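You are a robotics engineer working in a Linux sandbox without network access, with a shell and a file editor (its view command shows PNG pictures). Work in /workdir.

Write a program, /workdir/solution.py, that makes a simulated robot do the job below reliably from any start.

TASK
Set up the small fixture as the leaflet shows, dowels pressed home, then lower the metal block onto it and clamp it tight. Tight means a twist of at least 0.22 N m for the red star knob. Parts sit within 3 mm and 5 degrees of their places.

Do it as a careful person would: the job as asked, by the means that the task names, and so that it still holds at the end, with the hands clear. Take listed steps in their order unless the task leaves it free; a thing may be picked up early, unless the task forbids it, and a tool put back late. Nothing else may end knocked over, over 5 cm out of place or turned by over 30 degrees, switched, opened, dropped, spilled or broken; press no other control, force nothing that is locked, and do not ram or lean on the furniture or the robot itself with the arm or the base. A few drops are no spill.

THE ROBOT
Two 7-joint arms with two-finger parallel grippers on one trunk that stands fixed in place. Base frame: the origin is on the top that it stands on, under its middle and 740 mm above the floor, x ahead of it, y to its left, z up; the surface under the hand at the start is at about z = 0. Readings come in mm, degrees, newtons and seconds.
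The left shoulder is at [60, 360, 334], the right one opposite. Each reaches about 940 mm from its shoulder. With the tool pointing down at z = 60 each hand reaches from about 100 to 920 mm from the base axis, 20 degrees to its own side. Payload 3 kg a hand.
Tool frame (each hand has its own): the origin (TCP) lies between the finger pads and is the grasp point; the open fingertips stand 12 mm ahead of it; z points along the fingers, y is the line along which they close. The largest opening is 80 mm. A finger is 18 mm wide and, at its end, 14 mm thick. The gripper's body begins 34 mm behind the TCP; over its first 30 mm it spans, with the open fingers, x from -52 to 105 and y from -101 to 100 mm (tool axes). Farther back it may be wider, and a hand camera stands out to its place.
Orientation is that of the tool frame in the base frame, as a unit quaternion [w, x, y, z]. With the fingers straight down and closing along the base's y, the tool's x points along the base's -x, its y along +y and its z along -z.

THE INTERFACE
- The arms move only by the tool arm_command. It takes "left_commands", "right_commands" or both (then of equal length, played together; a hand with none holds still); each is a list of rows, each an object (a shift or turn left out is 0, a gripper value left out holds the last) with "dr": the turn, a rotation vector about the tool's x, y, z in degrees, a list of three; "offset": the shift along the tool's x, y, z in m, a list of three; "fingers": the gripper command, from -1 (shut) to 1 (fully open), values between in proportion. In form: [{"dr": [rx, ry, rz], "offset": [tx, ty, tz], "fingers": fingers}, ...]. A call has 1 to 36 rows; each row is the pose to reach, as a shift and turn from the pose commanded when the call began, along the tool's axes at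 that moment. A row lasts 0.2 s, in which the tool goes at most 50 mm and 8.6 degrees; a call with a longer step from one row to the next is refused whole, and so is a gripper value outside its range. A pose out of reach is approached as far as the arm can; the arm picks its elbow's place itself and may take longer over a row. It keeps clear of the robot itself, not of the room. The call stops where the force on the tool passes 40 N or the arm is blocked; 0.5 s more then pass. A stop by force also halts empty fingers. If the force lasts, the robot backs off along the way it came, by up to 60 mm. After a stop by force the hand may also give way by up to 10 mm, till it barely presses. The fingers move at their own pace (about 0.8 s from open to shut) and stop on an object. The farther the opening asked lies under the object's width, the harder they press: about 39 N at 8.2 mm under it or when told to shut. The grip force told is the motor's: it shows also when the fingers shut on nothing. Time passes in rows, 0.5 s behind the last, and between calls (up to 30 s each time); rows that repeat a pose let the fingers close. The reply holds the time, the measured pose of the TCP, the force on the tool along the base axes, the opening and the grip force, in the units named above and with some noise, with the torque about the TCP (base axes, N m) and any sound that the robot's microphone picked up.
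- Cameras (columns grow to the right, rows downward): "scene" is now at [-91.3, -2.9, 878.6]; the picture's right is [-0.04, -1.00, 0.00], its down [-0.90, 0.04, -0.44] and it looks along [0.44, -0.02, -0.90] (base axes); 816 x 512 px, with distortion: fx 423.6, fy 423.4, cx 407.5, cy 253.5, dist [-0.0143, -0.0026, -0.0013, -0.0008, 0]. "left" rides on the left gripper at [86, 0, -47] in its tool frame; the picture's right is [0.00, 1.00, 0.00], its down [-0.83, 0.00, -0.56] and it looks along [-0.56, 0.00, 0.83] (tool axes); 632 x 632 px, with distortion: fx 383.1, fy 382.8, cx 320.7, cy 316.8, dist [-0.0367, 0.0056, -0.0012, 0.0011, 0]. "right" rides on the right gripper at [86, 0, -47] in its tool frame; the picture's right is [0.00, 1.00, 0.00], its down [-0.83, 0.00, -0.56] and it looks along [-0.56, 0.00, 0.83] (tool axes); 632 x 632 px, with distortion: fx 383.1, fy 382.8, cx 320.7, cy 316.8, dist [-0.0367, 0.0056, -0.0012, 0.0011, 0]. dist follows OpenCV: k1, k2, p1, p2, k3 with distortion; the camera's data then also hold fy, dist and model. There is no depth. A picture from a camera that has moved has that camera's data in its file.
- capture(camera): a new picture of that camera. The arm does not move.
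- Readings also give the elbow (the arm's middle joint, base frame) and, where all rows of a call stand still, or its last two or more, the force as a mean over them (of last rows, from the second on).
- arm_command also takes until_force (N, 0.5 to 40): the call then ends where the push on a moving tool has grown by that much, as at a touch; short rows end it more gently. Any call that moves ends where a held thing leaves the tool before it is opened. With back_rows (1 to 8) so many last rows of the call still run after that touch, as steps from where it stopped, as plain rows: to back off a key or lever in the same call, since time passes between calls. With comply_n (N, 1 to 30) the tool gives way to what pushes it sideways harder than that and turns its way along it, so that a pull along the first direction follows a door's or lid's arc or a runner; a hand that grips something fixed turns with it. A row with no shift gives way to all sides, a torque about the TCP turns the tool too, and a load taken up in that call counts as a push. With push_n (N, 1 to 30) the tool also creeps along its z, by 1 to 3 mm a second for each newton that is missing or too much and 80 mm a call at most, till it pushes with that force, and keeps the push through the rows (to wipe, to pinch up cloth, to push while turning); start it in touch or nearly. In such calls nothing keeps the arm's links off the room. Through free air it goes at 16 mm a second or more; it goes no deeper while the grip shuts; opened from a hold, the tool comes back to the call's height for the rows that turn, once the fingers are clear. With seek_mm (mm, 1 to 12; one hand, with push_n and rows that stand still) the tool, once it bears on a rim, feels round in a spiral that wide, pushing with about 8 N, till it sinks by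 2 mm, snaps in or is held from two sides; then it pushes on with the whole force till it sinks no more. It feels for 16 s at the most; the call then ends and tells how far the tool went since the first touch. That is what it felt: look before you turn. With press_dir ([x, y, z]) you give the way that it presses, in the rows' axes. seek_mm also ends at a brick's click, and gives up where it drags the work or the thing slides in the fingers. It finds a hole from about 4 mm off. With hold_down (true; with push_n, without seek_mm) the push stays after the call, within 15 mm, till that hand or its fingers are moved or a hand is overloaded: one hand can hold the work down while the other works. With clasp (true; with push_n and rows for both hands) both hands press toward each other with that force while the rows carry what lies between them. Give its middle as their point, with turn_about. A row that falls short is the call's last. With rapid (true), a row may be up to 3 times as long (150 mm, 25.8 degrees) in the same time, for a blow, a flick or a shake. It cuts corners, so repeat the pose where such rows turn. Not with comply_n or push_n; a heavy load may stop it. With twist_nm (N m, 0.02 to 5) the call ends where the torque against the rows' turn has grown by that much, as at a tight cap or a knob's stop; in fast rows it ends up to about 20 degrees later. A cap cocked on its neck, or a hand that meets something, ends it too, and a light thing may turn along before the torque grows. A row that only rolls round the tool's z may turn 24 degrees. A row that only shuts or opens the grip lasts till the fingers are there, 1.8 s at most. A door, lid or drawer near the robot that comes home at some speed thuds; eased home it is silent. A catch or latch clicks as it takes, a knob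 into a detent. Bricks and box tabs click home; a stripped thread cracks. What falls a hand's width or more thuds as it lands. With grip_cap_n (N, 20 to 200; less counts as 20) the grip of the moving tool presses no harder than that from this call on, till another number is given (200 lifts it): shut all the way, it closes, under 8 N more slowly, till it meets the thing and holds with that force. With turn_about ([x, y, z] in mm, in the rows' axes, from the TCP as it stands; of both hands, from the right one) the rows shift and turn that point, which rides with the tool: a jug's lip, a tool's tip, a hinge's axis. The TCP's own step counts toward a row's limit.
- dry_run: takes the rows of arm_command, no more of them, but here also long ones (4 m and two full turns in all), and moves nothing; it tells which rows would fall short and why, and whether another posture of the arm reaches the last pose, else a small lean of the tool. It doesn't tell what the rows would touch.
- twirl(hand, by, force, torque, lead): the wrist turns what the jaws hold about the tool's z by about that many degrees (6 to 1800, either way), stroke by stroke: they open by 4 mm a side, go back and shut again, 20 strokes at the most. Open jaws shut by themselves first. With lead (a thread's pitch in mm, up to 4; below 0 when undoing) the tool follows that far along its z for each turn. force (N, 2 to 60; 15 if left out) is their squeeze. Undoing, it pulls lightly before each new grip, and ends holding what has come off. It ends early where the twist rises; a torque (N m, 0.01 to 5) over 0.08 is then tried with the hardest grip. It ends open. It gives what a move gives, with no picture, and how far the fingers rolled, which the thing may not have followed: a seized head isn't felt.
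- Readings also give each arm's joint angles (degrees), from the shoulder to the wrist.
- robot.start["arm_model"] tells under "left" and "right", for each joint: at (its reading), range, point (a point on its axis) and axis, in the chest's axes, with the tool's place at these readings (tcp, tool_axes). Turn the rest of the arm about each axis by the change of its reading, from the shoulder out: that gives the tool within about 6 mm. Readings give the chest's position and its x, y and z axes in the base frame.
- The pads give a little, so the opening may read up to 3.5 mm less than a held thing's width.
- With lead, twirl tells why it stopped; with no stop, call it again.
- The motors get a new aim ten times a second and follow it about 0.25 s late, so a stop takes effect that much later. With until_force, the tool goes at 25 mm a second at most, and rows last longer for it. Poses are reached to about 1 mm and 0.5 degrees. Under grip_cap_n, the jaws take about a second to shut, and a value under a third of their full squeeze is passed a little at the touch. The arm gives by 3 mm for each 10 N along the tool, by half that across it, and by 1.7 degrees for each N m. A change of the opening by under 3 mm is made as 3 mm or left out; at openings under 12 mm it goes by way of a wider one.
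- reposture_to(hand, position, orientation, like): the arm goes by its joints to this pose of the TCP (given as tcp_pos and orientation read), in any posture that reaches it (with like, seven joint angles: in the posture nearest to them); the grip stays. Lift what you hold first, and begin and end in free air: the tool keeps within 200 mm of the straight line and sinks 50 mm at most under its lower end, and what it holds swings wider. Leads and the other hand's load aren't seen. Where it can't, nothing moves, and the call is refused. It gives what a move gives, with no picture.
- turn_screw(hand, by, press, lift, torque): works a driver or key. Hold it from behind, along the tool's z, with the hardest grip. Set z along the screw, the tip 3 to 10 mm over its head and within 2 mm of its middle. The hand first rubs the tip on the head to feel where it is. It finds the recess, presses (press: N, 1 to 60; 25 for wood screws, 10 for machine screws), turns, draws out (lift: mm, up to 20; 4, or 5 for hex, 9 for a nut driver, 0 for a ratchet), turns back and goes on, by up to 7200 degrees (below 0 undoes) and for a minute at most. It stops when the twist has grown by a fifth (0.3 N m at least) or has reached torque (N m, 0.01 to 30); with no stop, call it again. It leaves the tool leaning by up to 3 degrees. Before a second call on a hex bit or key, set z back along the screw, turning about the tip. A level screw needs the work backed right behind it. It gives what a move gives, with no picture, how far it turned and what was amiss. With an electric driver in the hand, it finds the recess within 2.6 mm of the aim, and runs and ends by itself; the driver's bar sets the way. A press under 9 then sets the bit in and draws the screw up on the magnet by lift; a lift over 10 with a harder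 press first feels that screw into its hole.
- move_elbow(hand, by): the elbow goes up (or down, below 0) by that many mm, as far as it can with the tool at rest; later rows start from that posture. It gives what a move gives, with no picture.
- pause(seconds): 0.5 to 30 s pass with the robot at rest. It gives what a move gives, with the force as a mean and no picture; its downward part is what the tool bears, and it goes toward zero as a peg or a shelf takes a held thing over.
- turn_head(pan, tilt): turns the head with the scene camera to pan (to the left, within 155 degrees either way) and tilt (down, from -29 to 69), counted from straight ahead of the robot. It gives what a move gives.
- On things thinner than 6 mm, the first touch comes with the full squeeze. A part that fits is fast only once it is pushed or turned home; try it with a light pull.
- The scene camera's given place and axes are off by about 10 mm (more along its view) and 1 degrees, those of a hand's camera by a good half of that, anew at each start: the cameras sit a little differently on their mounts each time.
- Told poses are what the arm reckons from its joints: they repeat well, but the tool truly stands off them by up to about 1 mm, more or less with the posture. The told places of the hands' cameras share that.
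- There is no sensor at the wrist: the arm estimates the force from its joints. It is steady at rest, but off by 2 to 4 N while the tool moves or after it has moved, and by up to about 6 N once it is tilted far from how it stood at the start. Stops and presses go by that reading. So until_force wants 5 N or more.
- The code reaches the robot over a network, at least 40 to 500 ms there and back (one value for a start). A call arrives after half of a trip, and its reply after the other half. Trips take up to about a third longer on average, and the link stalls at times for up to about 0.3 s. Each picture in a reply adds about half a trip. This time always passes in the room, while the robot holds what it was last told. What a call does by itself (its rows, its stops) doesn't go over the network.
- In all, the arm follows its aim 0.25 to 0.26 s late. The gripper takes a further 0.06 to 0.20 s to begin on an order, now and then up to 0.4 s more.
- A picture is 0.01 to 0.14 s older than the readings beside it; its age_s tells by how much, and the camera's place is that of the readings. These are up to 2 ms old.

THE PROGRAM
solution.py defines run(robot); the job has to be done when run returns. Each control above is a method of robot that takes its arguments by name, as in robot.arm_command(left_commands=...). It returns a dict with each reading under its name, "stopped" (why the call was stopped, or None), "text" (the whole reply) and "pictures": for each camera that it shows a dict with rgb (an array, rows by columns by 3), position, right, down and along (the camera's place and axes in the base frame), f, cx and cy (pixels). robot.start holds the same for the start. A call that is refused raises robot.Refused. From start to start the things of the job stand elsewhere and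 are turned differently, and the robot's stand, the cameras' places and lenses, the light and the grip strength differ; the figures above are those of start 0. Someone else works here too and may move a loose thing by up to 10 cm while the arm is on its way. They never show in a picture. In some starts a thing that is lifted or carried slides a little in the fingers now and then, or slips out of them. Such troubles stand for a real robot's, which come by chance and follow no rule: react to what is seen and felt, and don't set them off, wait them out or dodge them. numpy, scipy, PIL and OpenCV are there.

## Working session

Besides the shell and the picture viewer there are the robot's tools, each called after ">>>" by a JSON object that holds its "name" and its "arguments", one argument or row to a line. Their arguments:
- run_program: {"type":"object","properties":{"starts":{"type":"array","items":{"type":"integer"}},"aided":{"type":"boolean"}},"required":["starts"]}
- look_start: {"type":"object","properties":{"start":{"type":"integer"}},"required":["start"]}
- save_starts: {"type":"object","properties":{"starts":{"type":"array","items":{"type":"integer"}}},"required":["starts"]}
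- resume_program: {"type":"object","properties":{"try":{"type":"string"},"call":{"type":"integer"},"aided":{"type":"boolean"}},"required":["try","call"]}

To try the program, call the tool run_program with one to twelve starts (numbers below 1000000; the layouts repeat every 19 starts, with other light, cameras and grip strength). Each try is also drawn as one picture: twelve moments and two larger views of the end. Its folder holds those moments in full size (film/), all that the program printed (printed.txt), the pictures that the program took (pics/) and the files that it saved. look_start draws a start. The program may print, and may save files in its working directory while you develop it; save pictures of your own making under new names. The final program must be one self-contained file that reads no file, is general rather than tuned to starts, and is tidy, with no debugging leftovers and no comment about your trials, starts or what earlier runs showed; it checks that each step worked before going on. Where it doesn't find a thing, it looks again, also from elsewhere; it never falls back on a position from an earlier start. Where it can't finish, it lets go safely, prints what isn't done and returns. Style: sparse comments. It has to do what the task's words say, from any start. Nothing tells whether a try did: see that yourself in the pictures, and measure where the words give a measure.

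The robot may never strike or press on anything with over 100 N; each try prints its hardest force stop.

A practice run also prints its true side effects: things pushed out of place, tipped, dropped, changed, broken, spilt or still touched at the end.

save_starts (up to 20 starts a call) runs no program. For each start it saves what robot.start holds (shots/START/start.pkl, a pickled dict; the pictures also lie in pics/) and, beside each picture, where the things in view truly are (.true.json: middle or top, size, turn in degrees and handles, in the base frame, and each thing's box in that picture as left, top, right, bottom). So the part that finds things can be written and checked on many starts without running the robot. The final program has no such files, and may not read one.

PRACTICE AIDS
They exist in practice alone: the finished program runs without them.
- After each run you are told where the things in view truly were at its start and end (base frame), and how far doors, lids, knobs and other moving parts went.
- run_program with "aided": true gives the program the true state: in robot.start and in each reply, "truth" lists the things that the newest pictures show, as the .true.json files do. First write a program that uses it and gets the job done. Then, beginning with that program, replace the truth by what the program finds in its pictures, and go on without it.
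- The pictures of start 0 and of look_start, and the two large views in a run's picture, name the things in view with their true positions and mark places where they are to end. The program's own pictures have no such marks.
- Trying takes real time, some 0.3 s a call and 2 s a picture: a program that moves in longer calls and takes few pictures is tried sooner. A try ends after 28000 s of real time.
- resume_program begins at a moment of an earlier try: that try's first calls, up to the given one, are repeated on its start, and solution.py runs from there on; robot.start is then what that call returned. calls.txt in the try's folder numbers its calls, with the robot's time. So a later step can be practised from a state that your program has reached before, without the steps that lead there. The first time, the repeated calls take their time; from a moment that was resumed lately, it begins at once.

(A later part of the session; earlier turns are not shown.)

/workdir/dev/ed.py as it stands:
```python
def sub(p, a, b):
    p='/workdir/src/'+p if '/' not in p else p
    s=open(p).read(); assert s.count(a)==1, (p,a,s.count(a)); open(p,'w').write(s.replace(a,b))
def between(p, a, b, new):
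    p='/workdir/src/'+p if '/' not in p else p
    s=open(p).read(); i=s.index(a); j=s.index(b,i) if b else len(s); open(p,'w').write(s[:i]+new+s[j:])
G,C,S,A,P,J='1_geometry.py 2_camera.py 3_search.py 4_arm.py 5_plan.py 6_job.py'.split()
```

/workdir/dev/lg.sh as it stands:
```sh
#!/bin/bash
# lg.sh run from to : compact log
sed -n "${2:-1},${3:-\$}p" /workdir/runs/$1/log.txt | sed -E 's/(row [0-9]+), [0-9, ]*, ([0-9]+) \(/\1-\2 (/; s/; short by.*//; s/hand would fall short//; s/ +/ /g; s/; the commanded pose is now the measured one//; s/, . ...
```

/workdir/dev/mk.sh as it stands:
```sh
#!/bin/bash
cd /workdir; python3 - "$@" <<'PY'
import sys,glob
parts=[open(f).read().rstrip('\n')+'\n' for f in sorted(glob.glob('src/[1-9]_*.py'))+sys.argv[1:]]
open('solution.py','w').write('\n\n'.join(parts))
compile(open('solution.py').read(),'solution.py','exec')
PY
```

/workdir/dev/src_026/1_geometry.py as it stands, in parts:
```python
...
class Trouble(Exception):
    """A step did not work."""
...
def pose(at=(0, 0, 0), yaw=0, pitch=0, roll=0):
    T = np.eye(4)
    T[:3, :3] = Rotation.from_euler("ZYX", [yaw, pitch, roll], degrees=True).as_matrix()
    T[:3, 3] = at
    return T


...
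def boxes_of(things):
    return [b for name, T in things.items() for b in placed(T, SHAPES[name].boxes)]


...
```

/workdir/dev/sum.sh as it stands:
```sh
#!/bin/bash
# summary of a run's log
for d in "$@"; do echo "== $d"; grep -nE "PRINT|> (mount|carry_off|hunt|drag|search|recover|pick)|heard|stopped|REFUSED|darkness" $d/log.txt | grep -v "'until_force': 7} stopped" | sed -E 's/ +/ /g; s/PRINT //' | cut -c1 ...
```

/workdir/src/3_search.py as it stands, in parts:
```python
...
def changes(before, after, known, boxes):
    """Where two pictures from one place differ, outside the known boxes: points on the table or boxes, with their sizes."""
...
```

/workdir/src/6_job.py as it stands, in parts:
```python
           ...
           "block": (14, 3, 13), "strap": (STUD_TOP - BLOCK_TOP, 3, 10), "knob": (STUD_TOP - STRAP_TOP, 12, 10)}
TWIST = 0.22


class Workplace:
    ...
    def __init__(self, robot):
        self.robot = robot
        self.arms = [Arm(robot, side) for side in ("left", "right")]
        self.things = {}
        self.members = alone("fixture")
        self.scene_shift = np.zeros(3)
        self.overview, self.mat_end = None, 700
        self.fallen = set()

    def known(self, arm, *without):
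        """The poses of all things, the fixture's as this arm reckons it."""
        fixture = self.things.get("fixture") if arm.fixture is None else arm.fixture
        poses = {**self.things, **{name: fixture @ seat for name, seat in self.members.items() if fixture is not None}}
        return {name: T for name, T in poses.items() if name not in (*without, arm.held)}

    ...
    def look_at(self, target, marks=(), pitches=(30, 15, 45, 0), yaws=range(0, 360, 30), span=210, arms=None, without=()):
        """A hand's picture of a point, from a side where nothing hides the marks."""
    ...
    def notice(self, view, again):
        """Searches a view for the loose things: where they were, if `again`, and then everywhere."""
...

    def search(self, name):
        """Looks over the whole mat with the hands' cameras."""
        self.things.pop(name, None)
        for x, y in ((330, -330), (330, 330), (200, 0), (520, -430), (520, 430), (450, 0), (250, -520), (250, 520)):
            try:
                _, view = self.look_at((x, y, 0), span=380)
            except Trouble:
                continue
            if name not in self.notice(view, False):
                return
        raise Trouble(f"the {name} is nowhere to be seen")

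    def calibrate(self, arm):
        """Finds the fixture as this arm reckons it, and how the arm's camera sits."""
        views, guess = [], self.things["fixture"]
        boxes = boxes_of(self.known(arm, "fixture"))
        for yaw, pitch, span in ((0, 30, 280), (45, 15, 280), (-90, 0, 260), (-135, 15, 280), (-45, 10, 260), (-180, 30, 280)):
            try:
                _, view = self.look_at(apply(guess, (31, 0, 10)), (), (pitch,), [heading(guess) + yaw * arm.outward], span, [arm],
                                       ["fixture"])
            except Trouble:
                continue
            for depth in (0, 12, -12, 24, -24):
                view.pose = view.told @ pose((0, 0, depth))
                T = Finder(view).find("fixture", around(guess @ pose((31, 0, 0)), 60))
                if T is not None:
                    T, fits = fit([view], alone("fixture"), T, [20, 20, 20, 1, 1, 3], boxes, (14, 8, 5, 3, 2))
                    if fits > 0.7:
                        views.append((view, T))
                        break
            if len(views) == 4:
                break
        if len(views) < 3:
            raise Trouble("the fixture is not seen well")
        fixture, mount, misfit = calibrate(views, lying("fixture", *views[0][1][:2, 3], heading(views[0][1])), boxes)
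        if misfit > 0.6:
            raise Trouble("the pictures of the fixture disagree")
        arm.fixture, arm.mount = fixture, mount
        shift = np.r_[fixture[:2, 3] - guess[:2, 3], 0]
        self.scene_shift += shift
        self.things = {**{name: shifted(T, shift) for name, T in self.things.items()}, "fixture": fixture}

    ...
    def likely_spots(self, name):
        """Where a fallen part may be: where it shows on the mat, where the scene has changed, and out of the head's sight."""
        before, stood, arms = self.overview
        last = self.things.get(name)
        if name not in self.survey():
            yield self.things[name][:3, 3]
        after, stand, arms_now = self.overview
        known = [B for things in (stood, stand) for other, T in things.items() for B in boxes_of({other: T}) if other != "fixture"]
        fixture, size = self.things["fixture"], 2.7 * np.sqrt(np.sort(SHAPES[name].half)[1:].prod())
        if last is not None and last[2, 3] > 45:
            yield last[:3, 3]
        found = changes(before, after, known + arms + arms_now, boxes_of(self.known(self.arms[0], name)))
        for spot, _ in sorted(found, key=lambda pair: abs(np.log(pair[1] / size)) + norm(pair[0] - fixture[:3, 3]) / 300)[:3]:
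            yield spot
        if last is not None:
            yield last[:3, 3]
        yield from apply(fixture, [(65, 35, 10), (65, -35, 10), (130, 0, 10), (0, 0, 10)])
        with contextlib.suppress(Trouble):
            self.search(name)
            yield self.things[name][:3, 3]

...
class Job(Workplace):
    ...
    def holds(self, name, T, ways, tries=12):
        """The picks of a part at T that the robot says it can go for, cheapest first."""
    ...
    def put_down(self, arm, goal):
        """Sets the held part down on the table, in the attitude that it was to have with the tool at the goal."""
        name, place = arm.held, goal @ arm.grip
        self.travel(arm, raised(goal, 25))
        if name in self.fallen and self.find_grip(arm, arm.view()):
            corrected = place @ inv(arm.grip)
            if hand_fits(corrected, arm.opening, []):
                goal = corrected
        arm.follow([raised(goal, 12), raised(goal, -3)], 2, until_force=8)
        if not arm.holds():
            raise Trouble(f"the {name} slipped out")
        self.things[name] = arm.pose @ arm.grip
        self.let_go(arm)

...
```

```bash
cd /workdir && PYTHONPATH=dev python3 - <<'E'
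from ed import *
between(J,'''    def search(self, name):''','''    def calibrate(self, arm):''','''    def shows_near(self, name, spot):
        """Looks down on the mat around a spot with a hand's camera. Tells whether the part was found."""
        self.things.pop(name, None)
        try:
            _, view = self.look_at((*spot, 0), span=380)
        except Trouble:
            return False
        return name not in self.notice(view, False)

    def search(self, name):
        if not any(self.shows_near(name, spot) for spot in SEARCH_SPOTS):
            raise Trouble(f"the {name} is nowhere to be seen")

''')
sub(J,'''TWIST = 0.22
''','''TWIST = 0.22
SEARCH_SPOTS = ((330, -330), (330, 330), (200, 0), (520, -430), (520, 430), (450, 0), (250, -520), (250, 520))
''')
sub(J,'''        self.fallen = set()
''','''        self.fallen, self.lost_at = set(), {}
''')
sub(J,'''        found = changes(before, after, known + arms + arms_now, boxes_of(self.known(self.arms[0], name)))
''','''        if name in self.lost_at and self.shows_near(name, self.lost_at[name]):
            yield self.things[name][:3, 3]
        found = changes(before, after, known + arms + arms_now, boxes_of(self.known(self.arms[0], name)))
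''')
sub(J,'''            if not arm.holds():
                arm.held = None
            if arm.pose[2, 3] < 250:''','''            if arm.held and not arm.holds():
                self.lost_at[arm.held], arm.held = arm.pose[:2, 3], None
            if arm.pose[2, 3] < 250:''')
sub(J,'''"""Where a fallen part may be: where it shows on the mat, where the scene has changed, and out of the head's sight."""''','''"""Where a fallen part may be: where it shows on the mat, where the scene has changed, and on the fixture."""''')
E
dev/mk.sh dev/debug.py
```

```text
(no output)
```

>>> {"name": "run_program", "arguments": {
  "starts": [38,41,42,43,45,46,48,52,53,54,55,56],
  "aided": true
}}

```text
start 38: the program ran to its end; ended at 972 s after 425 calls; force stops 0; side effects: none; picture: runs/031_start38/film.png
truly, at the start (base frame, mm): pallet plate middle [293.0, 360.0, 9.0], turned 145.0 degrees; metal block middle [273.0, -206.0, 29.0], turned -56.0 degrees; clamp strap middle [477.0, 23.0, 6.0], turned -171.0 degrees; thin dowel middle [211.0, 139.0, 6.0], turned 12.0 degrees; thick dowel middle [354.0, 168.0, 8.0], turned -37.0 degrees; red star knob middle [366.0, -381.0, 12.0], turned 69.0 degrees; leaflet middle [621.0, -70.0, 133.0], turned -88.0 degrees; dowel holder middle [415.0, 220.0, 8.0], turned -90.0 degrees
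truly, at the end (base frame, mm): pallet plate middle [325.0, 0.0, 59.0], turned -90.0 degrees; metal block middle [324.0, 0.0, 97.0], turned -90.0 degrees; clamp strap middle [380.0, 0.0, 132.0], turned -90.0 degrees; red star knob middle [387.0, 0.0, 150.0], turned 117.0 degrees
Done: the block is clamped.

start 41: the program ran to its end; ended at 5618 s after 2120 calls; force stops 0; side effects: none; picture: runs/031_start41/film.png
truly, at the start (base frame, mm): pallet plate middle [293.0, 187.0, 9.0], turned 180.0 degrees; metal block middle [339.0, -334.0, 29.0], turned 104.0 degrees; clamp strap middle [231.0, -277.0, 6.0], turned 8.0 degrees; thin dowel middle [220.0, 1.0, 6.0], turned 38.0 degrees; thick dowel middle [315.0, 24.0, 8.0], turned 113.0 degrees; leaflet middle [587.0, -58.0, 133.0], turned -81.0 degrees; dowel holder middle [415.0, 70.0, 8.0], turned -90.0 degrees
truly, at the end (base frame, mm): pallet plate middle [325.0, -150.0, 59.0], turned -90.0 degrees; metal block middle [325.0, -150.0, 97.0], turned -90.0 degrees; clamp strap middle [232.0, -276.0, 6.0], turned 13.0 degrees; red star knob middle [172.0, -477.0, 12.0], turned 95.0 degrees
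Trouble: the plate was not lifted
Trouble: the thin was not lifted
Trouble: the left arm was stopped on its way: stopped in row 7 (left hand): the held thing left the tool; the commanded pose is now the measured one
Trouble: the strap cannot be taken the right way
Trouble: the strap cannot be taken the right way
Trouble: the strap cannot be taken the right way
Trouble: the strap cannot be taken the right way
Trouble: the strap cannot be taken the right way
Trouble: the strap cannot be taken the right way
Trouble: the strap cannot be taken the right way
Trouble: the strap cannot be taken the right way
Trouble: the strap cannot be taken the right way
Trouble: the strap cannot be taken the right way
Not done: laying the strap on, tightening the knob

start 42: the program ran to its end; ended at 936 s after 393 calls; force stops 0; side effects: none; picture: runs/031_start42/film.png
truly, at the start (base frame, mm): pallet plate middle [149.0, 163.0, 9.0], turned -87.0 degrees; metal block middle [267.0, -259.0, 29.0], turned -42.0 degrees; clamp strap middle [397.0, -311.0, 6.0], turned 20.0 degrees; thin dowel middle [262.0, 160.0, 6.0], turned 25.0 degrees; thick dowel middle [306.0, 195.0, 8.0], turned 6.0 degrees; red star knob middle [207.0, -114.0, 12.0], turned -63.0 degrees; leaflet middle [553.0, -60.0, 133.0], turned -87.0 degrees; dowel holder middle [365.0, 220.0, 8.0], turned -90.0 degrees
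truly, at the end (base frame, mm): pallet plate middle [275.0, 0.0, 59.0], turned -90.0 degrees; metal block middle [275.0, 1.0, 97.0], turned -90.0 degrees; clamp strap middle [330.0, 0.0, 132.0], turned -90.0 degrees; red star knob middle [337.0, 0.0, 150.0], turned -93.0 degrees
Done: the block is clamped.

start 43: the program ran to its end; ended at 1010 s after 400 calls; force stops 0; side effects: none; picture: runs/031_start43/film.png
truly, at the start (base frame, mm): pallet plate middle [377.0, 263.0, 9.0], turned 164.0 degrees; metal block middle [168.0, -106.0, 29.0], turned 160.0 degrees; clamp strap middle [432.0, -319.0, 6.0], turned -139.0 degrees; thin dowel middle [231.0, 18.0, 6.0], turned -175.0 degrees; thick dowel middle [175.0, 56.0, 8.0], turned 23.0 degrees; red star knob middle [459.0, -512.0, 12.0], turned -117.0 degrees; leaflet middle [626.0, -42.0, 133.0], turned -88.0 degrees; dowel holder middle [415.0, 120.0, 8.0], turned -90.0 degrees
truly, at the end (base frame, mm): pallet plate middle [325.0, -100.0, 59.0], turned -90.0 degrees; metal block middle [325.0, -100.0, 97.0], turned -90.0 degrees; clamp strap middle [380.0, -100.0, 132.0], turned -90.0 degrees; red star knob middle [387.0, -100.0, 150.0], turned -164.0 degrees
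Done: the block is clamped.

start 45: the program ran to its end; ended at 859 s after 356 calls; force stops 0; side effects: none; picture: runs/031_start45/film.png
truly, at the start (base frame, mm): pallet plate middle [224.0, 247.0, 9.0], turned 134.0 degrees; metal block middle [198.0, -63.0, 29.0], turned 104.0 degrees; clamp strap middle [409.0, -387.0, 6.0], turned -65.0 degrees; thin dowel middle [488.0, 181.0, 6.0], turned 111.0 degrees; thick dowel middle [312.0, 120.0, 8.0], turned 20.0 degrees; red star knob middle [299.0, -225.0, 12.0], turned 30.0 degrees; leaflet middle [584.0, -116.0, 133.0], turned -95.0 degrees; dowel holder middle [415.0, 170.0, 8.0], turned -90.0 degrees
truly, at the end (base frame, mm): pallet plate middle [325.0, -50.0, 59.0], turned -90.0 degrees; metal block middle [325.0, -50.0, 97.0], turned -90.0 degrees; clamp strap middle [380.0, -50.0, 132.0], turned -89.0 degrees; red star knob middle [387.0, -50.0, 150.0], turned 48.0 degrees
Done: the block is clamped.

start 46: the program ran to its end; ended at 818 s after 367 calls; force stops 0; side effects: none; picture: runs/031_start46/film.png
truly, at the start (base frame, mm): pallet plate middle [254.0, 324.0, 9.0], turned -164.0 degrees; metal block middle [237.0, -273.0, 29.0], turned 59.0 degrees; clamp strap middle [390.0, -306.0, 6.0], turned -46.0 degrees; thin dowel middle [389.0, 305.0, 6.0], turned -118.0 degrees; thick dowel middle [349.0, 117.0, 8.0], turned 151.0 degrees; red star knob middle [496.0, -272.0, 12.0], turned 96.0 degrees; leaflet middle [631.0, -35.0, 133.0], turned -90.0 degrees; dowel holder middle [415.0, 170.0, 8.0], turned -90.0 degrees
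truly, at the end (base frame, mm): pallet plate middle [325.0, -50.0, 59.0], turned -90.0 degrees; metal block middle [325.0, -50.0, 97.0], turned -90.0 degrees; clamp strap middle [380.0, -50.0, 132.0], turned -90.0 degrees; red star knob middle [387.0, -50.0, 150.0], turned 49.0 degrees
Done: the block is clamped.

start 48: the program ran to its end; ended at 1185 s after 441 calls; force stops 0; side effects: none; picture: runs/031_start48/film.png
truly, at the start (base frame, mm): pallet plate middle [180.0, 201.0, 9.0], turned 161.0 degrees; metal block middle [83.0, -196.0, 29.0], turned -130.0 degrees; clamp strap middle [344.0, -240.0, 6.0], turned -97.0 degrees; thin dowel middle [312.0, 399.0, 6.0], turned -95.0 degrees; thick dowel middle [295.0, 190.0, 8.0], turned 59.0 degrees; red star knob middle [444.0, -191.0, 12.0], turned -41.0 degrees; leaflet middle [515.0, 89.0, 133.0], turned -90.0 degrees; dowel holder middle [365.0, 220.0, 8.0], turned -90.0 degrees
truly, at the end (base frame, mm): pallet plate middle [275.0, 0.0, 59.0], turned -90.0 degrees; metal block middle [275.0, 0.0, 97.0], turned -90.0 degrees; clamp strap middle [330.0, 0.0, 132.0], turned -90.0 degrees; red star knob middle [337.0, 0.0, 150.0], turned -49.0 degrees
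Trouble: the thin was not lifted
Trouble: the thin lies where no hand can get at it
Trouble: the thin lies where no hand can get at it
Done: the block is clamped.

start 52: the program ran to its end; ended at 1448 s after 528 calls; force stops 0; side effects: none; picture: runs/031_start52/film.png
truly, at the start (base frame, mm): pallet plate middle [173.0, 216.0, 9.0], turned 151.0 degrees; metal block middle [382.0, -243.0, 29.0], turned 126.0 degrees; clamp strap middle [198.0, -56.0, 6.0], turned 142.0 degrees; thin dowel middle [437.0, 64.0, 6.0], turned 162.0 degrees; thick dowel middle [238.0, 67.0, 8.0], turned -176.0 degrees; red star knob middle [189.0, -286.0, 12.0], turned 168.0 degrees; leaflet middle [581.0, -57.0, 133.0], turned -92.0 degrees; dowel holder middle [415.0, 170.0, 8.0], turned -90.0 degrees
truly, at the end (base frame, mm): pallet plate middle [325.0, -50.0, 59.0], turned -90.0 degrees; metal block middle [325.0, -50.0, 97.0], turned -90.0 degrees; clamp strap middle [380.0, -49.0, 132.0], turned -92.0 degrees; red star knob middle [387.0, -50.0, 150.0], turned 176.0 degrees
Trouble: the plate is no longer where it was
Done: the block is clamped.

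start 53: the program ran to its end; ended at 1343 s after 608 calls; force stops 1, the hardest at 40 N; side effects: none; picture: runs/031_start53/film.png
truly, at the start (base frame, mm): pallet plate middle [294.0, 335.0, 9.0], turned -85.0 degrees; metal block middle [180.0, -50.0, 29.0], turned 62.0 degrees; clamp strap middle [263.0, -259.0, 6.0], turned 111.0 degrees; thin dowel middle [397.0, 384.0, 6.0], turned 58.0 degrees; thick dowel middle [227.0, 80.0, 8.0], turned -90.0 degrees; red star knob middle [433.0, -175.0, 12.0], turned -29.0 degrees; leaflet middle [597.0, 52.0, 133.0], turned -90.0 degrees
truly, at the end (base frame, mm): pallet plate middle [325.0, 50.0, 59.0], turned -90.0 degrees; metal block middle [325.0, 50.0, 97.0], turned -90.0 degrees; clamp strap middle [380.0, 50.0, 132.0], turned -90.0 degrees; red star knob middle [387.0, 50.0, 150.0], turned 118.0 degrees
Trouble: the plate is no longer where it was
Trouble: the right arm was stopped on its way: stopped in row 13 (right hand): the held thing left the tool; the commanded pose is now the measured one
Done: the block is clamped.

start 54: the program ran to its end; ended at 1617 s after 724 calls; force stops 0; side effects: none; picture: runs/031_start54/film.png
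truly, at the start (base frame, mm): pallet plate middle [240.0, 300.0, 9.0], turned 124.0 degrees; metal block middle [237.0, -141.0, 29.0], turned 10.0 degrees; clamp strap middle [392.0, -323.0, 6.0], turned 27.0 degrees; thin dowel middle [324.0, 181.0, 6.0], turned 21.0 degrees; thick dowel middle [469.0, 20.0, 8.0], turned -48.0 degrees; red star knob middle [362.0, -119.0, 12.0], turned 143.0 degrees; dowel holder middle [415.0, 270.0, 8.0], turned -90.0 degrees; leaflet middle [630.0, 44.0, 133.0], turned -90.0 degrees
truly, at the end (base frame, mm): pallet plate middle [325.0, 50.0, 59.0], turned -90.0 degrees; metal block middle [325.0, 50.0, 97.0], turned -90.0 degrees; clamp strap middle [380.0, 50.0, 132.0], turned -90.0 degrees; red star knob middle [387.0, 50.0, 150.0], turned -23.0 degrees
Trouble: the right arm was stopped on its way: stopped in row 29 (right hand): the held thing left the tool; the commanded pose is now the measured one
Trouble: the right arm was stopped on its way: stopped in row 3 (right hand): the held thing left the tool; the commanded pose is now the measured one
Trouble: the right arm was stopped on its way: stopped in row 5 (right hand): the held thing left the tool; the commanded pose is now the measured one
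Trouble: the right arm was stopped on its way: stopped in row 10 (right hand): the held thing left the tool; the commanded pose is now the measured one
Trouble: the right arm was stopped on its way: stopped in row 6 (right hand): the held thing left the tool; the commanded pose is now the measured one
Trouble: the left arm was stopped on its way: stopped in row 16 (left hand): the held thing left the tool; the commanded pose is now the measured one
Done: the block is clamped.

start 55: the program ran to its end; ended at 1025 s after 419 calls; force stops 0; side effects: none; picture: runs/031_start55/film.png
truly, at the start (base frame, mm): pallet plate middle [178.0, 44.0, 9.0], turned -101.0 degrees; metal block middle [207.0, -205.0, 29.0], turned 65.0 degrees; clamp strap middle [276.0, -396.0, 6.0], turned 41.0 degrees; thin dowel middle [495.0, 132.0, 6.0], turned 82.0 degrees; thick dowel middle [556.0, 199.0, 8.0], turned 32.0 degrees; red star knob middle [473.0, -155.0, 12.0], turned 91.0 degrees; leaflet middle [623.0, -94.0, 133.0], turned -92.0 degrees; dowel holder middle [415.0, 170.0, 8.0], turned -90.0 degrees
truly, at the end (base frame, mm): pallet plate middle [325.0, -50.0, 59.0], turned -90.0 degrees; metal block middle [325.0, -49.0, 97.0], turned -90.0 degrees; clamp strap middle [380.0, -49.0, 132.0], turned -90.0 degrees; red star knob middle [387.0, -50.0, 150.0], turned -98.0 degrees
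Done: the block is clamped.

start 56: the program ran to its end; ended at 969 s after 437 calls; force stops 0; side effects: none; picture: runs/031_start56/film.png
truly, at the start (base frame, mm): pallet plate middle [254.0, 244.0, 9.0], turned 136.0 degrees; metal block middle [301.0, -301.0, 29.0], turned -138.0 degrees; clamp strap middle [337.0, -166.0, 6.0], turned -147.0 degrees; thin dowel middle [187.0, 65.0, 6.0], turned 0.0 degrees; thick dowel middle [377.0, 187.0, 8.0], turned 28.0 degrees; red star knob middle [257.0, -102.0, 12.0], turned -45.0 degrees; leaflet middle [580.0, 190.0, 133.0], turned -98.0 degrees; dowel holder middle [415.0, 270.0, 8.0], turned -90.0 degrees
truly, at the end (base frame, mm): pallet plate middle [325.0, 50.0, 59.0], turned -90.0 degrees; metal block middle [325.0, 49.0, 97.0], turned -90.0 degrees; clamp strap middle [381.0, 50.0, 132.0], turned -90.0 degrees; red star knob middle [387.0, 50.0, 150.0], turned 12.0 degrees
Done: the block is clamped.
```

```bash
cd /workdir; n=$(grep -n "> mount strap" runs/031_start41/log.txt | head -1 | cut -d: -f1); W=210 dev/lg.sh 031_start41 $n $((n+75))
```

```text
> mount strap
> bring strap
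> inspect strap
#421 t829 r [ 429.4 -616.8 400.8] f [-0.1 0.7 1.8] o 66.0 q [-45 -20 9 129 3 70 -38] 
pic 062 scene #422 ([231.0, -277.0, 6.0], 8.0, 0)
= ['knob']
#424 t831 r [ 429.4 -616.8 400.8] f [-0.1 0.6 1.8] o 80.0 q [-45 -20 9 129 3 70 -38] 
#426 t836 r [ 288.7 -310.7 118.8] f [-1.5 0.6 0.1] o 80.0 q [-33 -1 31 159 22 65 11] 
pic 063 right #427 ([231.0, -277.0, 6.0], 8.0, 0)
<[ 230.2 -277.2 6. ] y97.9>
#429 t842 r [ 426.6 -620. 399.5] f [-0.5 0.1 1.2] o 80.0 q [-44 -20 8 130 3 70 -38] 
> carry_off strap generator
dry_run: right : row 17-20 (row 17: joint 4 at its end (1 is at the shoulder)
2  dry_run: right : row 18-20 (row 18: joint 4 at its end (1 is at the shoulder)
dry_run: left : row 33-36 (row 33: the arm would meet the other arm
= False
> drag strap
#436 t893 r [ 426.5 -620. 399.4] f [-0.6 0. 1.3] o 0.0 q [-44 -20 8 130 3 70 -38] 
#438 t900 r [ 233.5 -306. 52.6] f [-1.7 1.7 0.3] o 0.0 q [-41 14 28 166 34 52 8] 
#439 t903 r [ 234.1 -306.5 26.2] f [-1.1 1. 0.6] o 0.0 q [-40 22 26 164 32 47 7] {'until_force': 6} stopped in row 16 (right hand): TOUCH
#440 t911 r [ 306.5 -400. 15.9] f [-3.9 4.4 7.6] o 0.0 q [-40 28 15 147 18 58 10] {'push_n': 8} 
#441 t919 r [ 388. -503.1 16.7] f [-4.3 3.6 6.7] o 0.0 q [-41 37 9 124 12 73 11] {'push_n': 8} 
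#442 t920 r [ 388.6 -504.6 54.8] f [-2.7 0.6 -0.5] o 0.0 q [-42 32 9 125 12 77 12] 
> inspect strap
#444 t924 r [ 427.3 -617.3 400.8] f [-1.4 -0.7 0.4] o 0.0 q [-40 -20 4 130 1 70 -36] 
pic 064 scene #445 ([231.0, -277.0, 6.0], 8.0, 0)
= ['knob']
#447 t928 r [ 427.2 -617.4 400.7] f [-1.4 -0.7 0.4] o 80.0 q [-40 -20 4 130 1 70 -36] 
#449 t933 r [ 289.5 -312.5 119. ] f [-0.3 0.8 0.8] o 80.0 q [-26 -1 24 159 22 65 11] 
pic 065 right #450 ([231.0, -277.0, 6.0], 8.0, 0)
<[ 230.3 -277.3 6. ] y98.1>
#452 t939 r [ 428.8 -618.6 399.1] f [-0.7 0.1 1.6] o 80.0 q [-38 -19 3 129 1 70 -36] 
2  dry_run: left : row 33-36 (row 33: the arm would meet the other arm
dry_run: left : row 34-36 (row 34: the arm would meet the other arm
> carry_off strap generator
2  dry_run: right : row 17-20 (row 17: joint 4 at its end (1 is at the shoulder)
dry_run: right : row 17-20 (row 17: the arm would meet the robot's body
dry_run: right : row 18-20 (row 18: joint 4 at its end (1 is at the shoulder)
2  dry_run: right : row 17-20 (row 17: joint 4 at its end (1 is at the shoulder)
dry_run: right : row 19-21 (row 19: joint 4 at its end (1 is at the shoulder)
2  dry_run: right : row 17-20 (row 17: joint 4 at its end (1 is at the shoulder)
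dry_run: right : row 18-20 (row 18: joint 4 at its end (1 is at the shoulder)
dry_run: left : row 33-36 (row 33: the arm would meet the other arm
3  dry_run: left : row 34-36 (row 34: the arm would meet the other arm
3  dry_run: left : row 33-36 (row 33: the arm would meet the other arm
= False
> drag strap
#475 t998 r [ 428.8 -618.6 399. ] f [-0.7 0.2 1.7] o 0.0 q [-38 -19 3 129 1 70 -36] 
#477 t1004 r [ 234.8 -306.4 51.1] f [-1.6 1.2 0.3] o 0.0 q [-35 14 23 165 35 53 6] 
#478 t1007 r [ 234.2 -306.4 26.2] f [-1.7 0.7 0.2] o 0.0 q [-34 21 22 164 35 48 5] {'until_force': 6} stopped in row 15 (right hand): TOUCH
#479 t1015 r [ 307.6 -399.1 15.7] f [-3.8 7. 8.2] o 0.0 q [-36 27 11 147 21 58 8] {'push_n': 8} 
#480 t1022 r [ 389.8 -503. 16.1] f [-3.8 5.6 8.3] o 0.0 q [-38 37 6 124 14 73 10] {'push_n': 8} 
#481 t1024 r [ 390.2 -504. 54.4] f [-1. 2. 0.6] o 0.0 q [-38 31 6 125 14 78 10] 
> inspect strap
#483 t1028 r [ 429.6 -618.7 399.9] f [-0.4 0.2 -0.3] o 0.0 q [-33 -19 -1 129 0 70 -35] 
pic 066 scene #484 ([231.0, -277.0, 6.0], 8.0, 0)
= ['knob']
#486 t1032 r [ 429.6 -618.7 399.8] f [-0.4 0.1 -0.3] o 80.0 q [-33 -19 -1 129 0 70 -35] 
#488 t1037 r [ 289.6 -312.5 118.9] f [-0.6 0.7 -0.1] o 80.0 q [-22 -1 20 159 22 65 11] 
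pic 067 right #489 ([231.0, -277.0, 6.0], 8.0, 0)
<[ 230.3 -277.2 6. ] y98.3>
#491 t1043 r [ 428.3 -619.8 398.3] f [-1.1 -0.3 0.6] o 80.0 q [-35 -19 0 129 0 70 -35] 
dry_run: left : row 34-36 (row 34: the arm would meet the other arm
dry_run: left : row 33-36 (row 33: the arm would meet the other arm
```

```bash
cd /workdir && W=150 dev/sum.sh runs/031_start48 | grep -v "TOUCH\|watch\|short\|check" | head -50; grep -h twists runs/031*/log.txt | cut -c1-150
```

```text
== runs/031_start48
36: > mount plate
50: > pick right plate <[180.4 200.3 9.1] y-108.9>
85: > mount thin
98: > pick left thin <[313.1 397.7 6. ] y1.1>
109: #107 t235 arm_co l [322.7 398.4 41.9] f [ 0.5 0.7 -1.6] o 0.0 q [-23 14 15 155 -13 46 2] stopped in row 5 (left hand): the held thing left the to
110: Trouble: the thin was not lifted
111: > recover thin
115: > mount thin
122: > hunt thin [313.1 397.7 6. ] list
131: best False <[313. 396.9 2.8] y-3.6> [-99.8 5.4 3.3] q 0.58
132: best True <[312.9 397.4 3.9] y171.5> [-99.2 -3.9 12. ] q 0.59
135: > carry_off thin takewhile
137: > carry_off thin _tee
139: > drag thin
140: Trouble: the thin lies where no hand can get at it
141: > recover thin
145: > mount thin
153: > hunt thin [313. 396.9 2.8] list
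161: best False <[312.9 397.2 2.7] y-4.9> [-100. 2.9 -0.5] q 0.56
162: best True <[312.6 396.6 6.2] y174.4> [-99.7 -7.1 -2.5] q 0.58
165: > carry_off thin takewhile
167: > carry_off thin _tee
169: > drag thin
170: Trouble: the thin lies where no hand can get at it
171: > recover thin
175: > mount thin
183: > hunt thin [312.9 397.2 2.7] list
191: best False <[312.7 396.6 6. ] y-3.9> [-100. -0. 0.] q 0.52
192: best True <[312.7 396.9 4.2] y175.3> [-99. -7.2 12. ] q 0.59
205: > pick left thin <[316.5 395.2 6. ] y3.5>
256: #217 t483 arm_co r [274. 32.9 94.3] f [ 0.9 -2.5 22.5] o 0.0 q [ 21 14 37 147 -22 23 -42] heard: snap
260: > mount thick
272: > pick left thick <[295.1 189.8 8. ] y57.0>
299: #250 t564 arm_co l [276.7 -39.7 87.7] f [-0.3 0.2 -1.9] o 14.4 q [ 34 42 34 106 -25 91 -172] {'until_force': 8} stopped in row 9 (left hand): TOU
322: #269 t602 arm_co l [276.2 -35.5 95. ] f [-0.8 -1.3 21.2] o 0.0 q [ 27 14 32 146 -19 23 -45] heard: snap
326: > mount block
341: > pick right block <[ 84. -197.5 28.9] y-40.4>
367: #305 t698 arm_co r [274.3 29.4 113.5] f [ 1. -1.3 -2.7] o 56.0 q [ 21 36 49 118 -36 84 3] {'until_force': 13} stopped in row 15 (right hand): TOU
376: > mount strap
389: > pick left strap <[ 343.3 -240.4 6.1] y-7.1>
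424: > mount knob
436: > pick left knob <[ 443.4 -191.6 11.5] y84.6>
462: #372 t871 arm_co l [336.5 -0.5 173.1] f [-1.9 3.1 4.6] o 38.4 q [ 12 -1 40 146 -2 33 -126] {'until_force': 10} stopped in row 6 (left hand): TOUC
476: #379 t889 arm_co l [335.6 -0.2 161.6] f [ 0.1 -0.2 -0.1] o 38.4 q [ 13 1 40 147 -4 32 -125] {'push_n': 8, 'seek_mm': 4, 'press_dir': [-0.02199111
503: #401 t1106 twirl l [337. 0.2 153. ] f [ 0.8 0.6 -0.1] o 58.2 q [ 25 3 27 146 -2 31 -17] {'by': 720, 'force': 20, 'torque': 0.22, 'lead': 1.25} fi
514: twists -5 [12. 21. 12. 28. 39. 49.]
537: twists 7 [34. 10. 29. 39. 47. 66. 62. 11. 71. 67. 24. 49. 90. 56. 99.]
547: Done: the block is clamped.
   PRINT twists 23 [-29.   8. -12. -38. -20. -32. -11. -39.   1.  10.   3.  10.  -4. -24. -17.  17.  43.   3.   7.  25.  59.  79.]
   PRINT twists -2 [15. 21. 23. 91. 81. 54.]
   PRINT twists 3 [30. 32. 23. 35. 38. 48.]
   PRINT twists 10 [-10.  17.  13.  31.  43.  35.  55.  69.  58.  64.  73.  77.]
   PRINT twists 19 [33. 18. -7. -9. -2. 48. 35. 55.]
   PRINT twists 22 [66. 69. 40. 74. 90.]
   PRINT twists 0 [-14.  29.   4.  23.  -4.  27.  39.  21.  19.  39.  63.]
   PRINT twists -8 [35. 64. 53. 42. 40. -6. 15. 16. 37. 33. 72. 73. 81.]
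   PRINT twists 4 [  0.  51.  12. -19.  40.  29. -10.   9.  49.  46.  61.]
   PRINT twists -5 [69. 53. 48. 42. 34. 31. 15. 10. 45. 38. 87. 62. 72.]
   PRINT twists -5 [12. 21. 12. 28. 39. 49.]
   PRINT twists 7 [34. 10. 29. 39. 47. 66. 62. 11. 71. 67. 24. 49. 90. 56. 99.]
   PRINT twists -2 [  5.   2.   2.  -3. -10.  -4.   1.  -5.   3.   7.   6.   5.  12.  -1.   1.  -8.  42. 116.]
   PRINT twists 1 [-2. -3. -9. -2. -7. -5. -8. -2.  1. -2. -2.  3.  2. -2. -3.  3.  9. 11.  8.  7. 12. 19.  3.  4. 33. -4. -8.]
   PRINT twists 13 [16. 17. 17. 11. 39. 22. 36. 30. 44.]
   PRINT twists 21 [ 20.  30.  18. -19.   8.   4.  20.  38.  77.  74.  40.  78.  45.  73.  84.]
   PRINT twists 20 [  5. -12.  17.  24.  -3.  19.  20.  21.  30.  15.   4. -16.   0.  -5.   0.  37.  57.  52.]
   PRINT twists -7 [57. 72. 46. 91.]
   PRINT twists 11 [24.  3.  9. 10.  9. 66. 17. 51.]
   PRINT twists 21 [ -4.  19.  10.  75.  47.  64.  29.  26. 101.  90.]
   PRINT twists 1 [ 7. -1.  5. -2.  8. 25. 22. 15. 52. 42.]
   PRINT twists -5 [19. 33. 29. 28. 10. 39. 34. 66. 58. 62. 54. 58. 64. 67. 70.]
```

```bash
cd /workdir && n=$(grep -n "> mount knob" runs/031_start52/log.txt | head -1 | cut -d: -f1); W=250 dev/lg.sh 031_start52 $((n+55)) $((n+175)) | sed "s/{'by': 720, 'force': 20, 'torque': 0.22, 'lead': 1.25}//" | cut -c1-200
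```

```text
#420 t1074 r [ 521.4 -435.7 137.5] f [ 1.8 1.3 -0.9] o 54.1 q [-19 11 2 136 38 49 43] 
#422 t1080 r [ 521.5 -417.8 106. ] f [-0.2 -0.3 -0.1] o 54.1 q [-13 14 8 138 -26 38 -41] 
#423 t1086 r [ 520.4 -400. 71. ] f [ 1.3 -1. -0.5] o 54.1 q [ -51 23 40 143 -37 22 -184] 
#424 t1088 r [ 521.1 -399.5 65.8] f [-0.2 0.6 0. ] o 54.1 q [ -52 25 41 141 -40 26 -193] 
pic 059 right #425 ([521.0, -400.0, 12.0], 54.0, 0)
fit knob [-0.6 -0.6 -0. ] [-0. 0. 0.] q 1.00 at [ 520.1 -399.6 11.5]
#426 t1091 r [ 520. -399.2 37.2] f [-0.9 0.7 -0.6] o 54.1 q [ -47 29 35 140 -46 22 -188] {'until_force': 10} 
#427 t1093 r [ 519.9 -399.6 21.1] f [0.7 0.2 0.1] o 54.1 q [ -45 32 32 138 -50 21 -186] {'until_force': 10} 
#428 t1094 r [ 520.5 -400.1 15.1] f [ 0.5 0. -0.3] o 54.1 q [ -44 32 30 138 -51 21 -185] {'until_force': 10} 
pic 060 right #429 ([521.0, -400.0, 12.0], 54.0, 0)
fit knob [-0.3 -0.5 0.1] [-0. -0. -0.] q 0.79 at [ 519.8 -400. 11.6]
#430 t1096 r [ 520.5 -400.1 15.2] f [ 0.6 0. -0.2] o 38.4 q [ -44 32 30 138 -51 21 -185] 
#431 t1099 r [ 520.4 -399.9 40.2] f [ 0.4 1.7 -2.9] o 38.4 q [ -47 28 35 140 -46 23 -188] 
grip [0. 0. 3.7] [ -0.3 0. -100. ]
= (right, <[ 62. 0. 149.5] y-0.0>)
> lower right <[ 62. 0. 149.5] y-0.0>
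#433 t1106 r [ 438. -155.3 179.8] f [ 1.6 0.9 -0.3] o 38.4 q [-44 -16 75 149 26 38 -59] 
#434 t1110 r [387.8 -48.8 198.4] f [-0.7 -0.5 -0.7] o 38.4 q [-41 -36 85 142 47 53 10] 
> watch right
pic 061 right #435 ([388.0, -49.0, 195.0], -163.0, 0)
PRINT watch 0.9
fit fixture+plate+thin+thick+block+strap [-0.2 0.6 0.4] [-0. 0. -0.1] q 0.87 at [324.7 -48.3 0.2]
= <[324.7 -48.3 0.2] y-0.2>
grip [-0.2 0.7 2.6] [ 1.2 -0. -100. ]
#436 t1113 r [386.9 -49. 185. ] f [-0.9 0.9 0. ] o 38.4 q [-43 -36 88 142 49 52 9] {'until_force': 12} 
#437 t1114 r [387.1 -49.7 178.6] f [ 1.4 1.5 -1. ] o 38.4 q [-44 -36 90 142 49 51 9] {'until_force': 12} 
#438 t1116 r [386.9 -48.8 175.6] f [-1.3 -0.1 -0.6] o 38.4 q [-45 -35 90 142 49 51 9] {'until_force': 12} 
#439 t1119 r [386.8 -49.8 160.8] f [ 2.9 -1.8 1.1] o 38.4 q [-48 -35 94 142 51 48 8] {'until_force': 10} stopped in row 12 (right hand): TOUCH
PRINT short 8.7
= <[ 62. 0. 158.2] y-0.0>
> let_go right
#440 t1121 r [386.8 -48.8 160.9] f [ 1.1 0.4 -0.7] o 48.3 q [-48 -35 94 142 51 48 8] 
#441 t1123 r [386.5 -48.7 206.2] f [ 1. -0.3 -1. ] o 48.3 q [-40 -36 83 142 46 54 10] 
> confirm right knob <[ 62. 0. 158.2] y-0.0>
pic 062 right #442 ([387.0, -50.0, 157.0], -163.0, 0)
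PRINT check knob [-0.2 -0.4 0.2] 0.2 1.0
> tighten
#443 t1126 move_e r [386.4 -48.8 205.8] f [-0.4 1.4 -0.7] o 48.3 q [-21 -11 65 144 16 42 31] {'by': 400} right hand out of reach, approached as far as the arm can: row 1
#445 t1134 r [ 426.8 -617.6 401.4] f [ 0.8 2.3 -0.5] o 48.3 q [-43 -20 7 129 2 70 -37] 
#447 t1136 l [428.4 618.2 400.2] f [ 0. -1.2 -1.7] o 57.9 q [-33 -19 -2 129 0 70 -34] 
#449 t1145 l [416.8 119.4 255.7] f [ 0.9 -1.4 -0.3] o 57.9 q [ 13 -15 22 146 7 48 -103] 
#450 t1149 l [387.6 -48.6 189.3] f [ 0.4 -0.1 -0.7] o 57.9 q [ 23 9 28 132 -6 40 -124] 
pic 063 left #451 ([387.0, -50.0, 157.0], -163.0, 0)
PRINT check knob [-0.3 -0.6 2.6] 0.1 1.0
#452 t1152 l [386.3 -49.9 160.4] f [ 0.4 0. -1.6] o 57.9 q [ 24 13 28 132 -10 37 -122] {'until_force': 12} 
#453 t1154 l [386.2 -49.9 160.5] f [ 0.2 -0.6 -1. ] o 57.9 q [ 24 12 27 132 -10 37 -121] 
#454 t1155 l [386.4 -48.4 160.6] f [ 0.2 -0.1 -1.7] o 57.9 q [ 23 12 28 133 -9 36 -122] 
#455 t1210 twirl l [386.3 -49.5 156.8] f [ 1.3 -1.3 -0.3] o 58.2 q [ 8 16 43 132 -17 37 -118]  fingers rolled: 720.0 | strokes: 6
#456 t1212 l [386.7 -49.4 156.8] f [ 1.7 -1. -0.8] o 58.2 q [ 8 16 42 132 -18 37 -116] 
#457 t1213 l [386.6 -49.4 156.7] f [ 1.8 -0.9 -1. ] o 58.2 q [ 8 16 42 132 -18 37 -116] 
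#458 t1269 twirl l [387. -49.5 153. ] f [-0.2 -1.1 -1.1] o 58.2 q [ 6 17 45 132 -19 38 -116]  fingers rolled: 720.0 | strokes: 6
#459 t1270 l [386.9 -49.5 153. ] f [ 1.2 -1.5 -1.4] o 58.2 q [ 7 17 44 132 -20 38 -114] 
#460 t1271 l [385.8 -49.5 152.9] f [ 0.2 -1.5 -0.9] o 58.2 q [ 6 17 44 132 -20 37 -114] 
#461 t1328 twirl l [385.9 -49.1 150.4] f [ 0.2 -1. -1.9] o 59.2 q [ 0 20 51 132 -25 38 -144]  fingers rolled: 608.0 | strokes: 6 | stopped: the twist at the wrist rose to the torque asked for
#462 t1329 l [385.9 -49.1 150.4] f [ 0.3 -0.8 -1.8] o 59.2 q [ 0 20 51 132 -25 38 -144] 
#463 t1331 l [386.8 -49.5 150.4] f [-0.6 -0.2 -1.4] o 59.2 q [ 5 18 45 132 -21 37 -114] 
#464 t1332 l [385.5 -49.8 150.2] f [-0.3 -0.6 -0.8] o 59.2 q [ 5 18 45 132 -21 37 -113] 
#465 t1334 pause r [ 426.7 -617.5 401.4] f [ 1.4 0.2 -0.1] o 48.3 q [-42 -20 7 130 2 70 -37] {'seconds': 1} 
#466 t1336 l [385.6 -49.4 150.2] f [ 0.3 -0.2 -0.6] o 38.1 q [ 6 18 45 132 -22 37 -113] 
#467 t1338 l [385.6 -49.4 150.2] f [-0.4 -1.2 -1. ] o 38.1 q [ 5 18 45 132 -22 37 -114] 
#468 t1340 l [385.6 -49.3 150.2] f [ 0.8 -0.4 -0.3] o 38.1 q [ 5 18 46 132 -22 37 -116] 
#469 t1341 l [385.6 -49.3 150.1] f [ 1.3 0. -1.1] o 38.1 q [ 5 18 46 132 -22 37 -118] 
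#470 t1343 l [385.6 -49.3 150.1] f [ 1.3 -0.4 -1.2] o 38.1 q [ 4 18 46 132 -22 37 -120] 
#471 t1345 l [385.6 -49.2 150.1] f [ 0.6 -0.3 -1.2] o 38.1 q [ 4 18 47 132 -23 37 -122] 
#472 t1346 l [385.6 -49.2 150.1] f [ 0. -0.3 -1.9] o 38.1 q [ 4 18 47 132 -23 37 -124] 
#473 t1348 l [385.6 -49.1 150.1] f [-0.4 -1.5 -1.6] o 38.1 q [ 3 18 48 132 -23 37 -126] 
#474 t1350 l [385.6 -49.1 150.1] f [-0.7 -0.7 -0.9] o 38.1 q [ 3 19 48 132 -23 37 -128] 
#475 t1352 l [385.6 -49. 150.1] f [ 1.1 -0.6 -1.1] o 38.1 q [ 2 19 48 132 -24 37 -129] 
#476 t1353 l [385.7 -49. 150.1] f [0.1 3.5 0.1] o 38.1 q [ 2 19 49 132 -24 38 -131] 
#477 t1355 l [385.7 -49. 150.1] f [-0.3 2.9 -0.2] o 38.1 q [ 2 19 49 132 -24 38 -133] 
#478 t1356 l [385.7 -48.9 150.1] f [-1.9 3.2 1.1] o 38.1 q [ 1 19 49 132 -24 38 -135] 
#479 t1358 l [385.7 -48.9 150.1] f [-1.9 2.3 0.6] o 38.1 q [ 1 19 50 132 -25 38 -137] 
#480 t1360 l [385.8 -48.9 149.8] f [-1. 2.8 -0.3] o 38.1 q [ 1 19 50 132 -25 38 -138] 
#481 t1362 l [385.8 -48.9 149.8] f [-0.3 4.3 0.3] o 38.1 q [ 0 20 50 132 -25 38 -140] 
#482 t1363 l [385.8 -48.9 149.8] f [-0.7 2.9 0.8] o 38.1 q [ 0 20 51 132 -26 38 -142] 
#483 t1365 l [385.8 -48.9 149.8] f [-2. 2. 1.2] o 38.1 q [ 0 20 51 132 -26 38 -143] 
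#484 t1366 l [385.9 -48.9 149.8] f [-2.6 0.6 0.2] o 38.1 q [ -1 20 51 132 -26 38 -144] 
PRINT twists -2 [ 5. 2. 2. -3. -10. -4. 1. -5. 3. 7. 6. 5. 12. -1. 1. -8. 42. 116.]
#485 t1368 l [385.9 -49.9 150. ] f [ 0.1 -0.4 -1. ] o 58.2 q [ -1 20 51 132 -26 38 -146] 
#486 t1370 l [385.9 -49.7 150.1] f [ 0.2 -1.6 -1. ] o 58.2 q [ 5 18 45 132 -21 38 -114] 
#487 t1371 l [387.2 -49.2 149.6] f [ 0.8 -0.7 -0.4] o 58.2 q [ 5 18 45 132 -21 37 -114] 
#488 t1373 l [386.1 -49.6 149.9] f [ 1. -1.6 -0.1] o 58.2 q [ 5 18 45 132 -21 37 -113] 
#489 t1374 l [386. -49.5 149.9] f [ 0.3 -0.9 -0.6] o 58.2 q [ 6 18 45 132 -22 37 -113] 
#490 t1376 pause r [ 426.6 -617.5 401.4] f [ 1.7 0.5 -0.2] o 48.3 q [-42 -20 7 130 2 70 -37] {'seconds': 1} 
#491 t1378 l [386. -49.4 150.7] f [ 0.3 -0.8 -0.8] o 38.4 q [ 5 18 45 132 -22 37 -113] 
#492 t1380 l [386. -49.4 150.7] f [ 1.1 -0.5 -0.9] o 38.4 q [ 5 18 46 132 -22 37 -115] 
#493 t1381 l [386. -49.4 150.7] f [ 1.1 -0.9 -1.5] o 38.4 q [ 5 18 46 132 -22 37 -117] 
#494 t1383 l [386. -49.3 150.7] f [ 0.9 -0.7 -1.6] o 38.4 q [ 4 18 46 132 -22 37 -119] 
#495 t1385 l [386. -49.3 150.7] f [ 2.2 -1. -1.3] o 38.4 q [ 4 18 47 132 -22 37 -121] 
#496 t1386 l [386. -49.3 150.7] f [ 0.6 -2.4 -1.5] o 38.4 q [ 4 18 47 132 -23 37 -122] 
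#497 t1388 l [386. -49.2 150.7] f [ 0.8 -1.6 -1.6] o 38.4 q [ 3 18 47 132 -23 37 -124] 
#498 t1390 l [386. -49.2 150.7] f [ 1. -0.9 -1.4] o 38.4 q [ 3 18 48 132 -23 37 -126] 
#499 t1391 l [386. -49.2 150.7] f [ 1.6 -0.5 -1.4] o 38.4 q [ 2 19 48 132 -23 37 -128] 
#500 t1393 l [386. -49.1 150.7] f [ 1.5 0.6 -1.6] o 38.4 q [ 2 19 48 132 -24 38 -130] 
#501 t1395 l [386. -49.1 150.6] f [ 1. 0.8 -1.3] o 38.4 q [ 2 19 49 132 -24 38 -132] 
#502 t1396 l [386. -49.1 150.6] f [ 0.9 0.4 -1. ] o 38.4 q [ 1 19 49 132 -24 38 -133] 
#503 t1398 l [386. -49.1 150.6] f [ 0.7 -0.4 -1.8] o 38.4 q [ 1 19 50 132 -24 38 -135] 
#504 t1400 l [386. -49. 150.6] f [ 1.4 -0.2 -0.5] o 38.4 q [ 1 19 50 132 -25 38 -137] 
#505 t1401 l [386. -49. 150.6] f [0.2 3.1 0.4] o 38.4 q [ 0 20 50 132 -25 38 -139] 
#506 t1403 l [386. -48.9 150.6] f [1.8 1.9 0.6] o 38.4 q [ 0 20 51 132 -25 38 -141] 
#507 t1405 l [386. -48.9 150.6] f [1. 1.2 0.5] o 38.4 q [ 0 20 51 132 -26 38 -142] 
#508 t1406 l [386. -48.9 150.6] f [-0.3 0.6 1.1] o 38.4 q [ -1 20 51 132 -26 38 -144] 
#509 t1408 l [386.1 -48.9 150.6] f [0.3 2.2 1.6] o 38.4 q [ -1 20 52 132 -26 38 -146] 
#510 t1410 l [385.8 -48.8 150.3] f [0.3 2.4 0.7] o 38.4 q [ -1 20 52 132 -26 38 -148] 
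#511 t1411 l [385.8 -48.8 150.3] f [-0.3 2.1 0.3] o 38.4 q [ -2 20 52 132 -27 39 -149] 
#512 t1413 l [385.8 -48.8 150.3] f [-1. 1. -0.4] o 38.4 q [ -2 21 53 132 -27 38 -151] 
#513 t1415 l [385.8 -48.8 150.2] f [-1.7 4.4 1.4] o 38.4 q [ -2 21 53 132 -27 38 -153] 
#514 t1416 l [385.9 -48.8 150.2] f [-0.2 5.6 -0.5] o 38.4 q [ -3 21 53 132 -28 39 -155] 
#515 t1418 l [385.9 -48.7 150.2] f [ 0.8 4.9 -0.8] o 38.4 q [ -3 21 54 132 -28 39 -156] 
#516 t1420 l [385.9 -48.7 150.2] f [ 0.5 5.4 -0.9] o 38.4 q [ -3 21 54 132 -28 39 -158] 
#517 t1421 l [385.9 -48.7 150.2] f [-0.7 6.2 2.2] o 38.4 q [ -4 22 54 132 -29 39 -160] 
#518 t1423 l [386. -48.7 150.2] f [-1.4 7.2 4.1] o 38.4 q [ -4 22 55 132 -29 39 -162] 
PRINT twists 1 [-2. -3. -9. -2. -7. -5. -8. -2. 1. -2. -2. 3. 2. -2. -3. 3. 9. 11. 8. 7. 12. 19. 3. 4. 33. -4. -8.]
#519 t1425 l [386. -48.7 150.2] f [ 0.5 -1.1 -0.8] o 58.2 q [ -4 22 55 132 -29 39 -162] 
#520 t1428 l [386.1 -50. 150.3] f [-0.2 -1.2 -1. ] o 58.2 q [ 5 18 46 132 -21 37 -114] 
#521 t1429 l [386.1 -50.1 150.3] f [-0.4 -1.1 -1.3] o 58.2 q [ 5 18 46 132 -21 37 -114] 
#522 t1431 l [386.5 -49.8 195. ] f [ 0.2 0.2 -2.1] o 58.2 q [ 1 11 51 132 -13 42 -119] 
> confirm left knob <[ 62. 0. 149.5] y-0.0>
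pic 064 left #523 ([387.0, -50.0, 150.0], 176.0, 0)
PRINT check knob [-0.6 0.2 -0.1] 0.0 1.0
#525 t1441 l [478.7 450.4 354.4] f [ 0.9 -1.7 -1.6] o 58.2 q [-39 -24 25 138 11 65 -70] 
```

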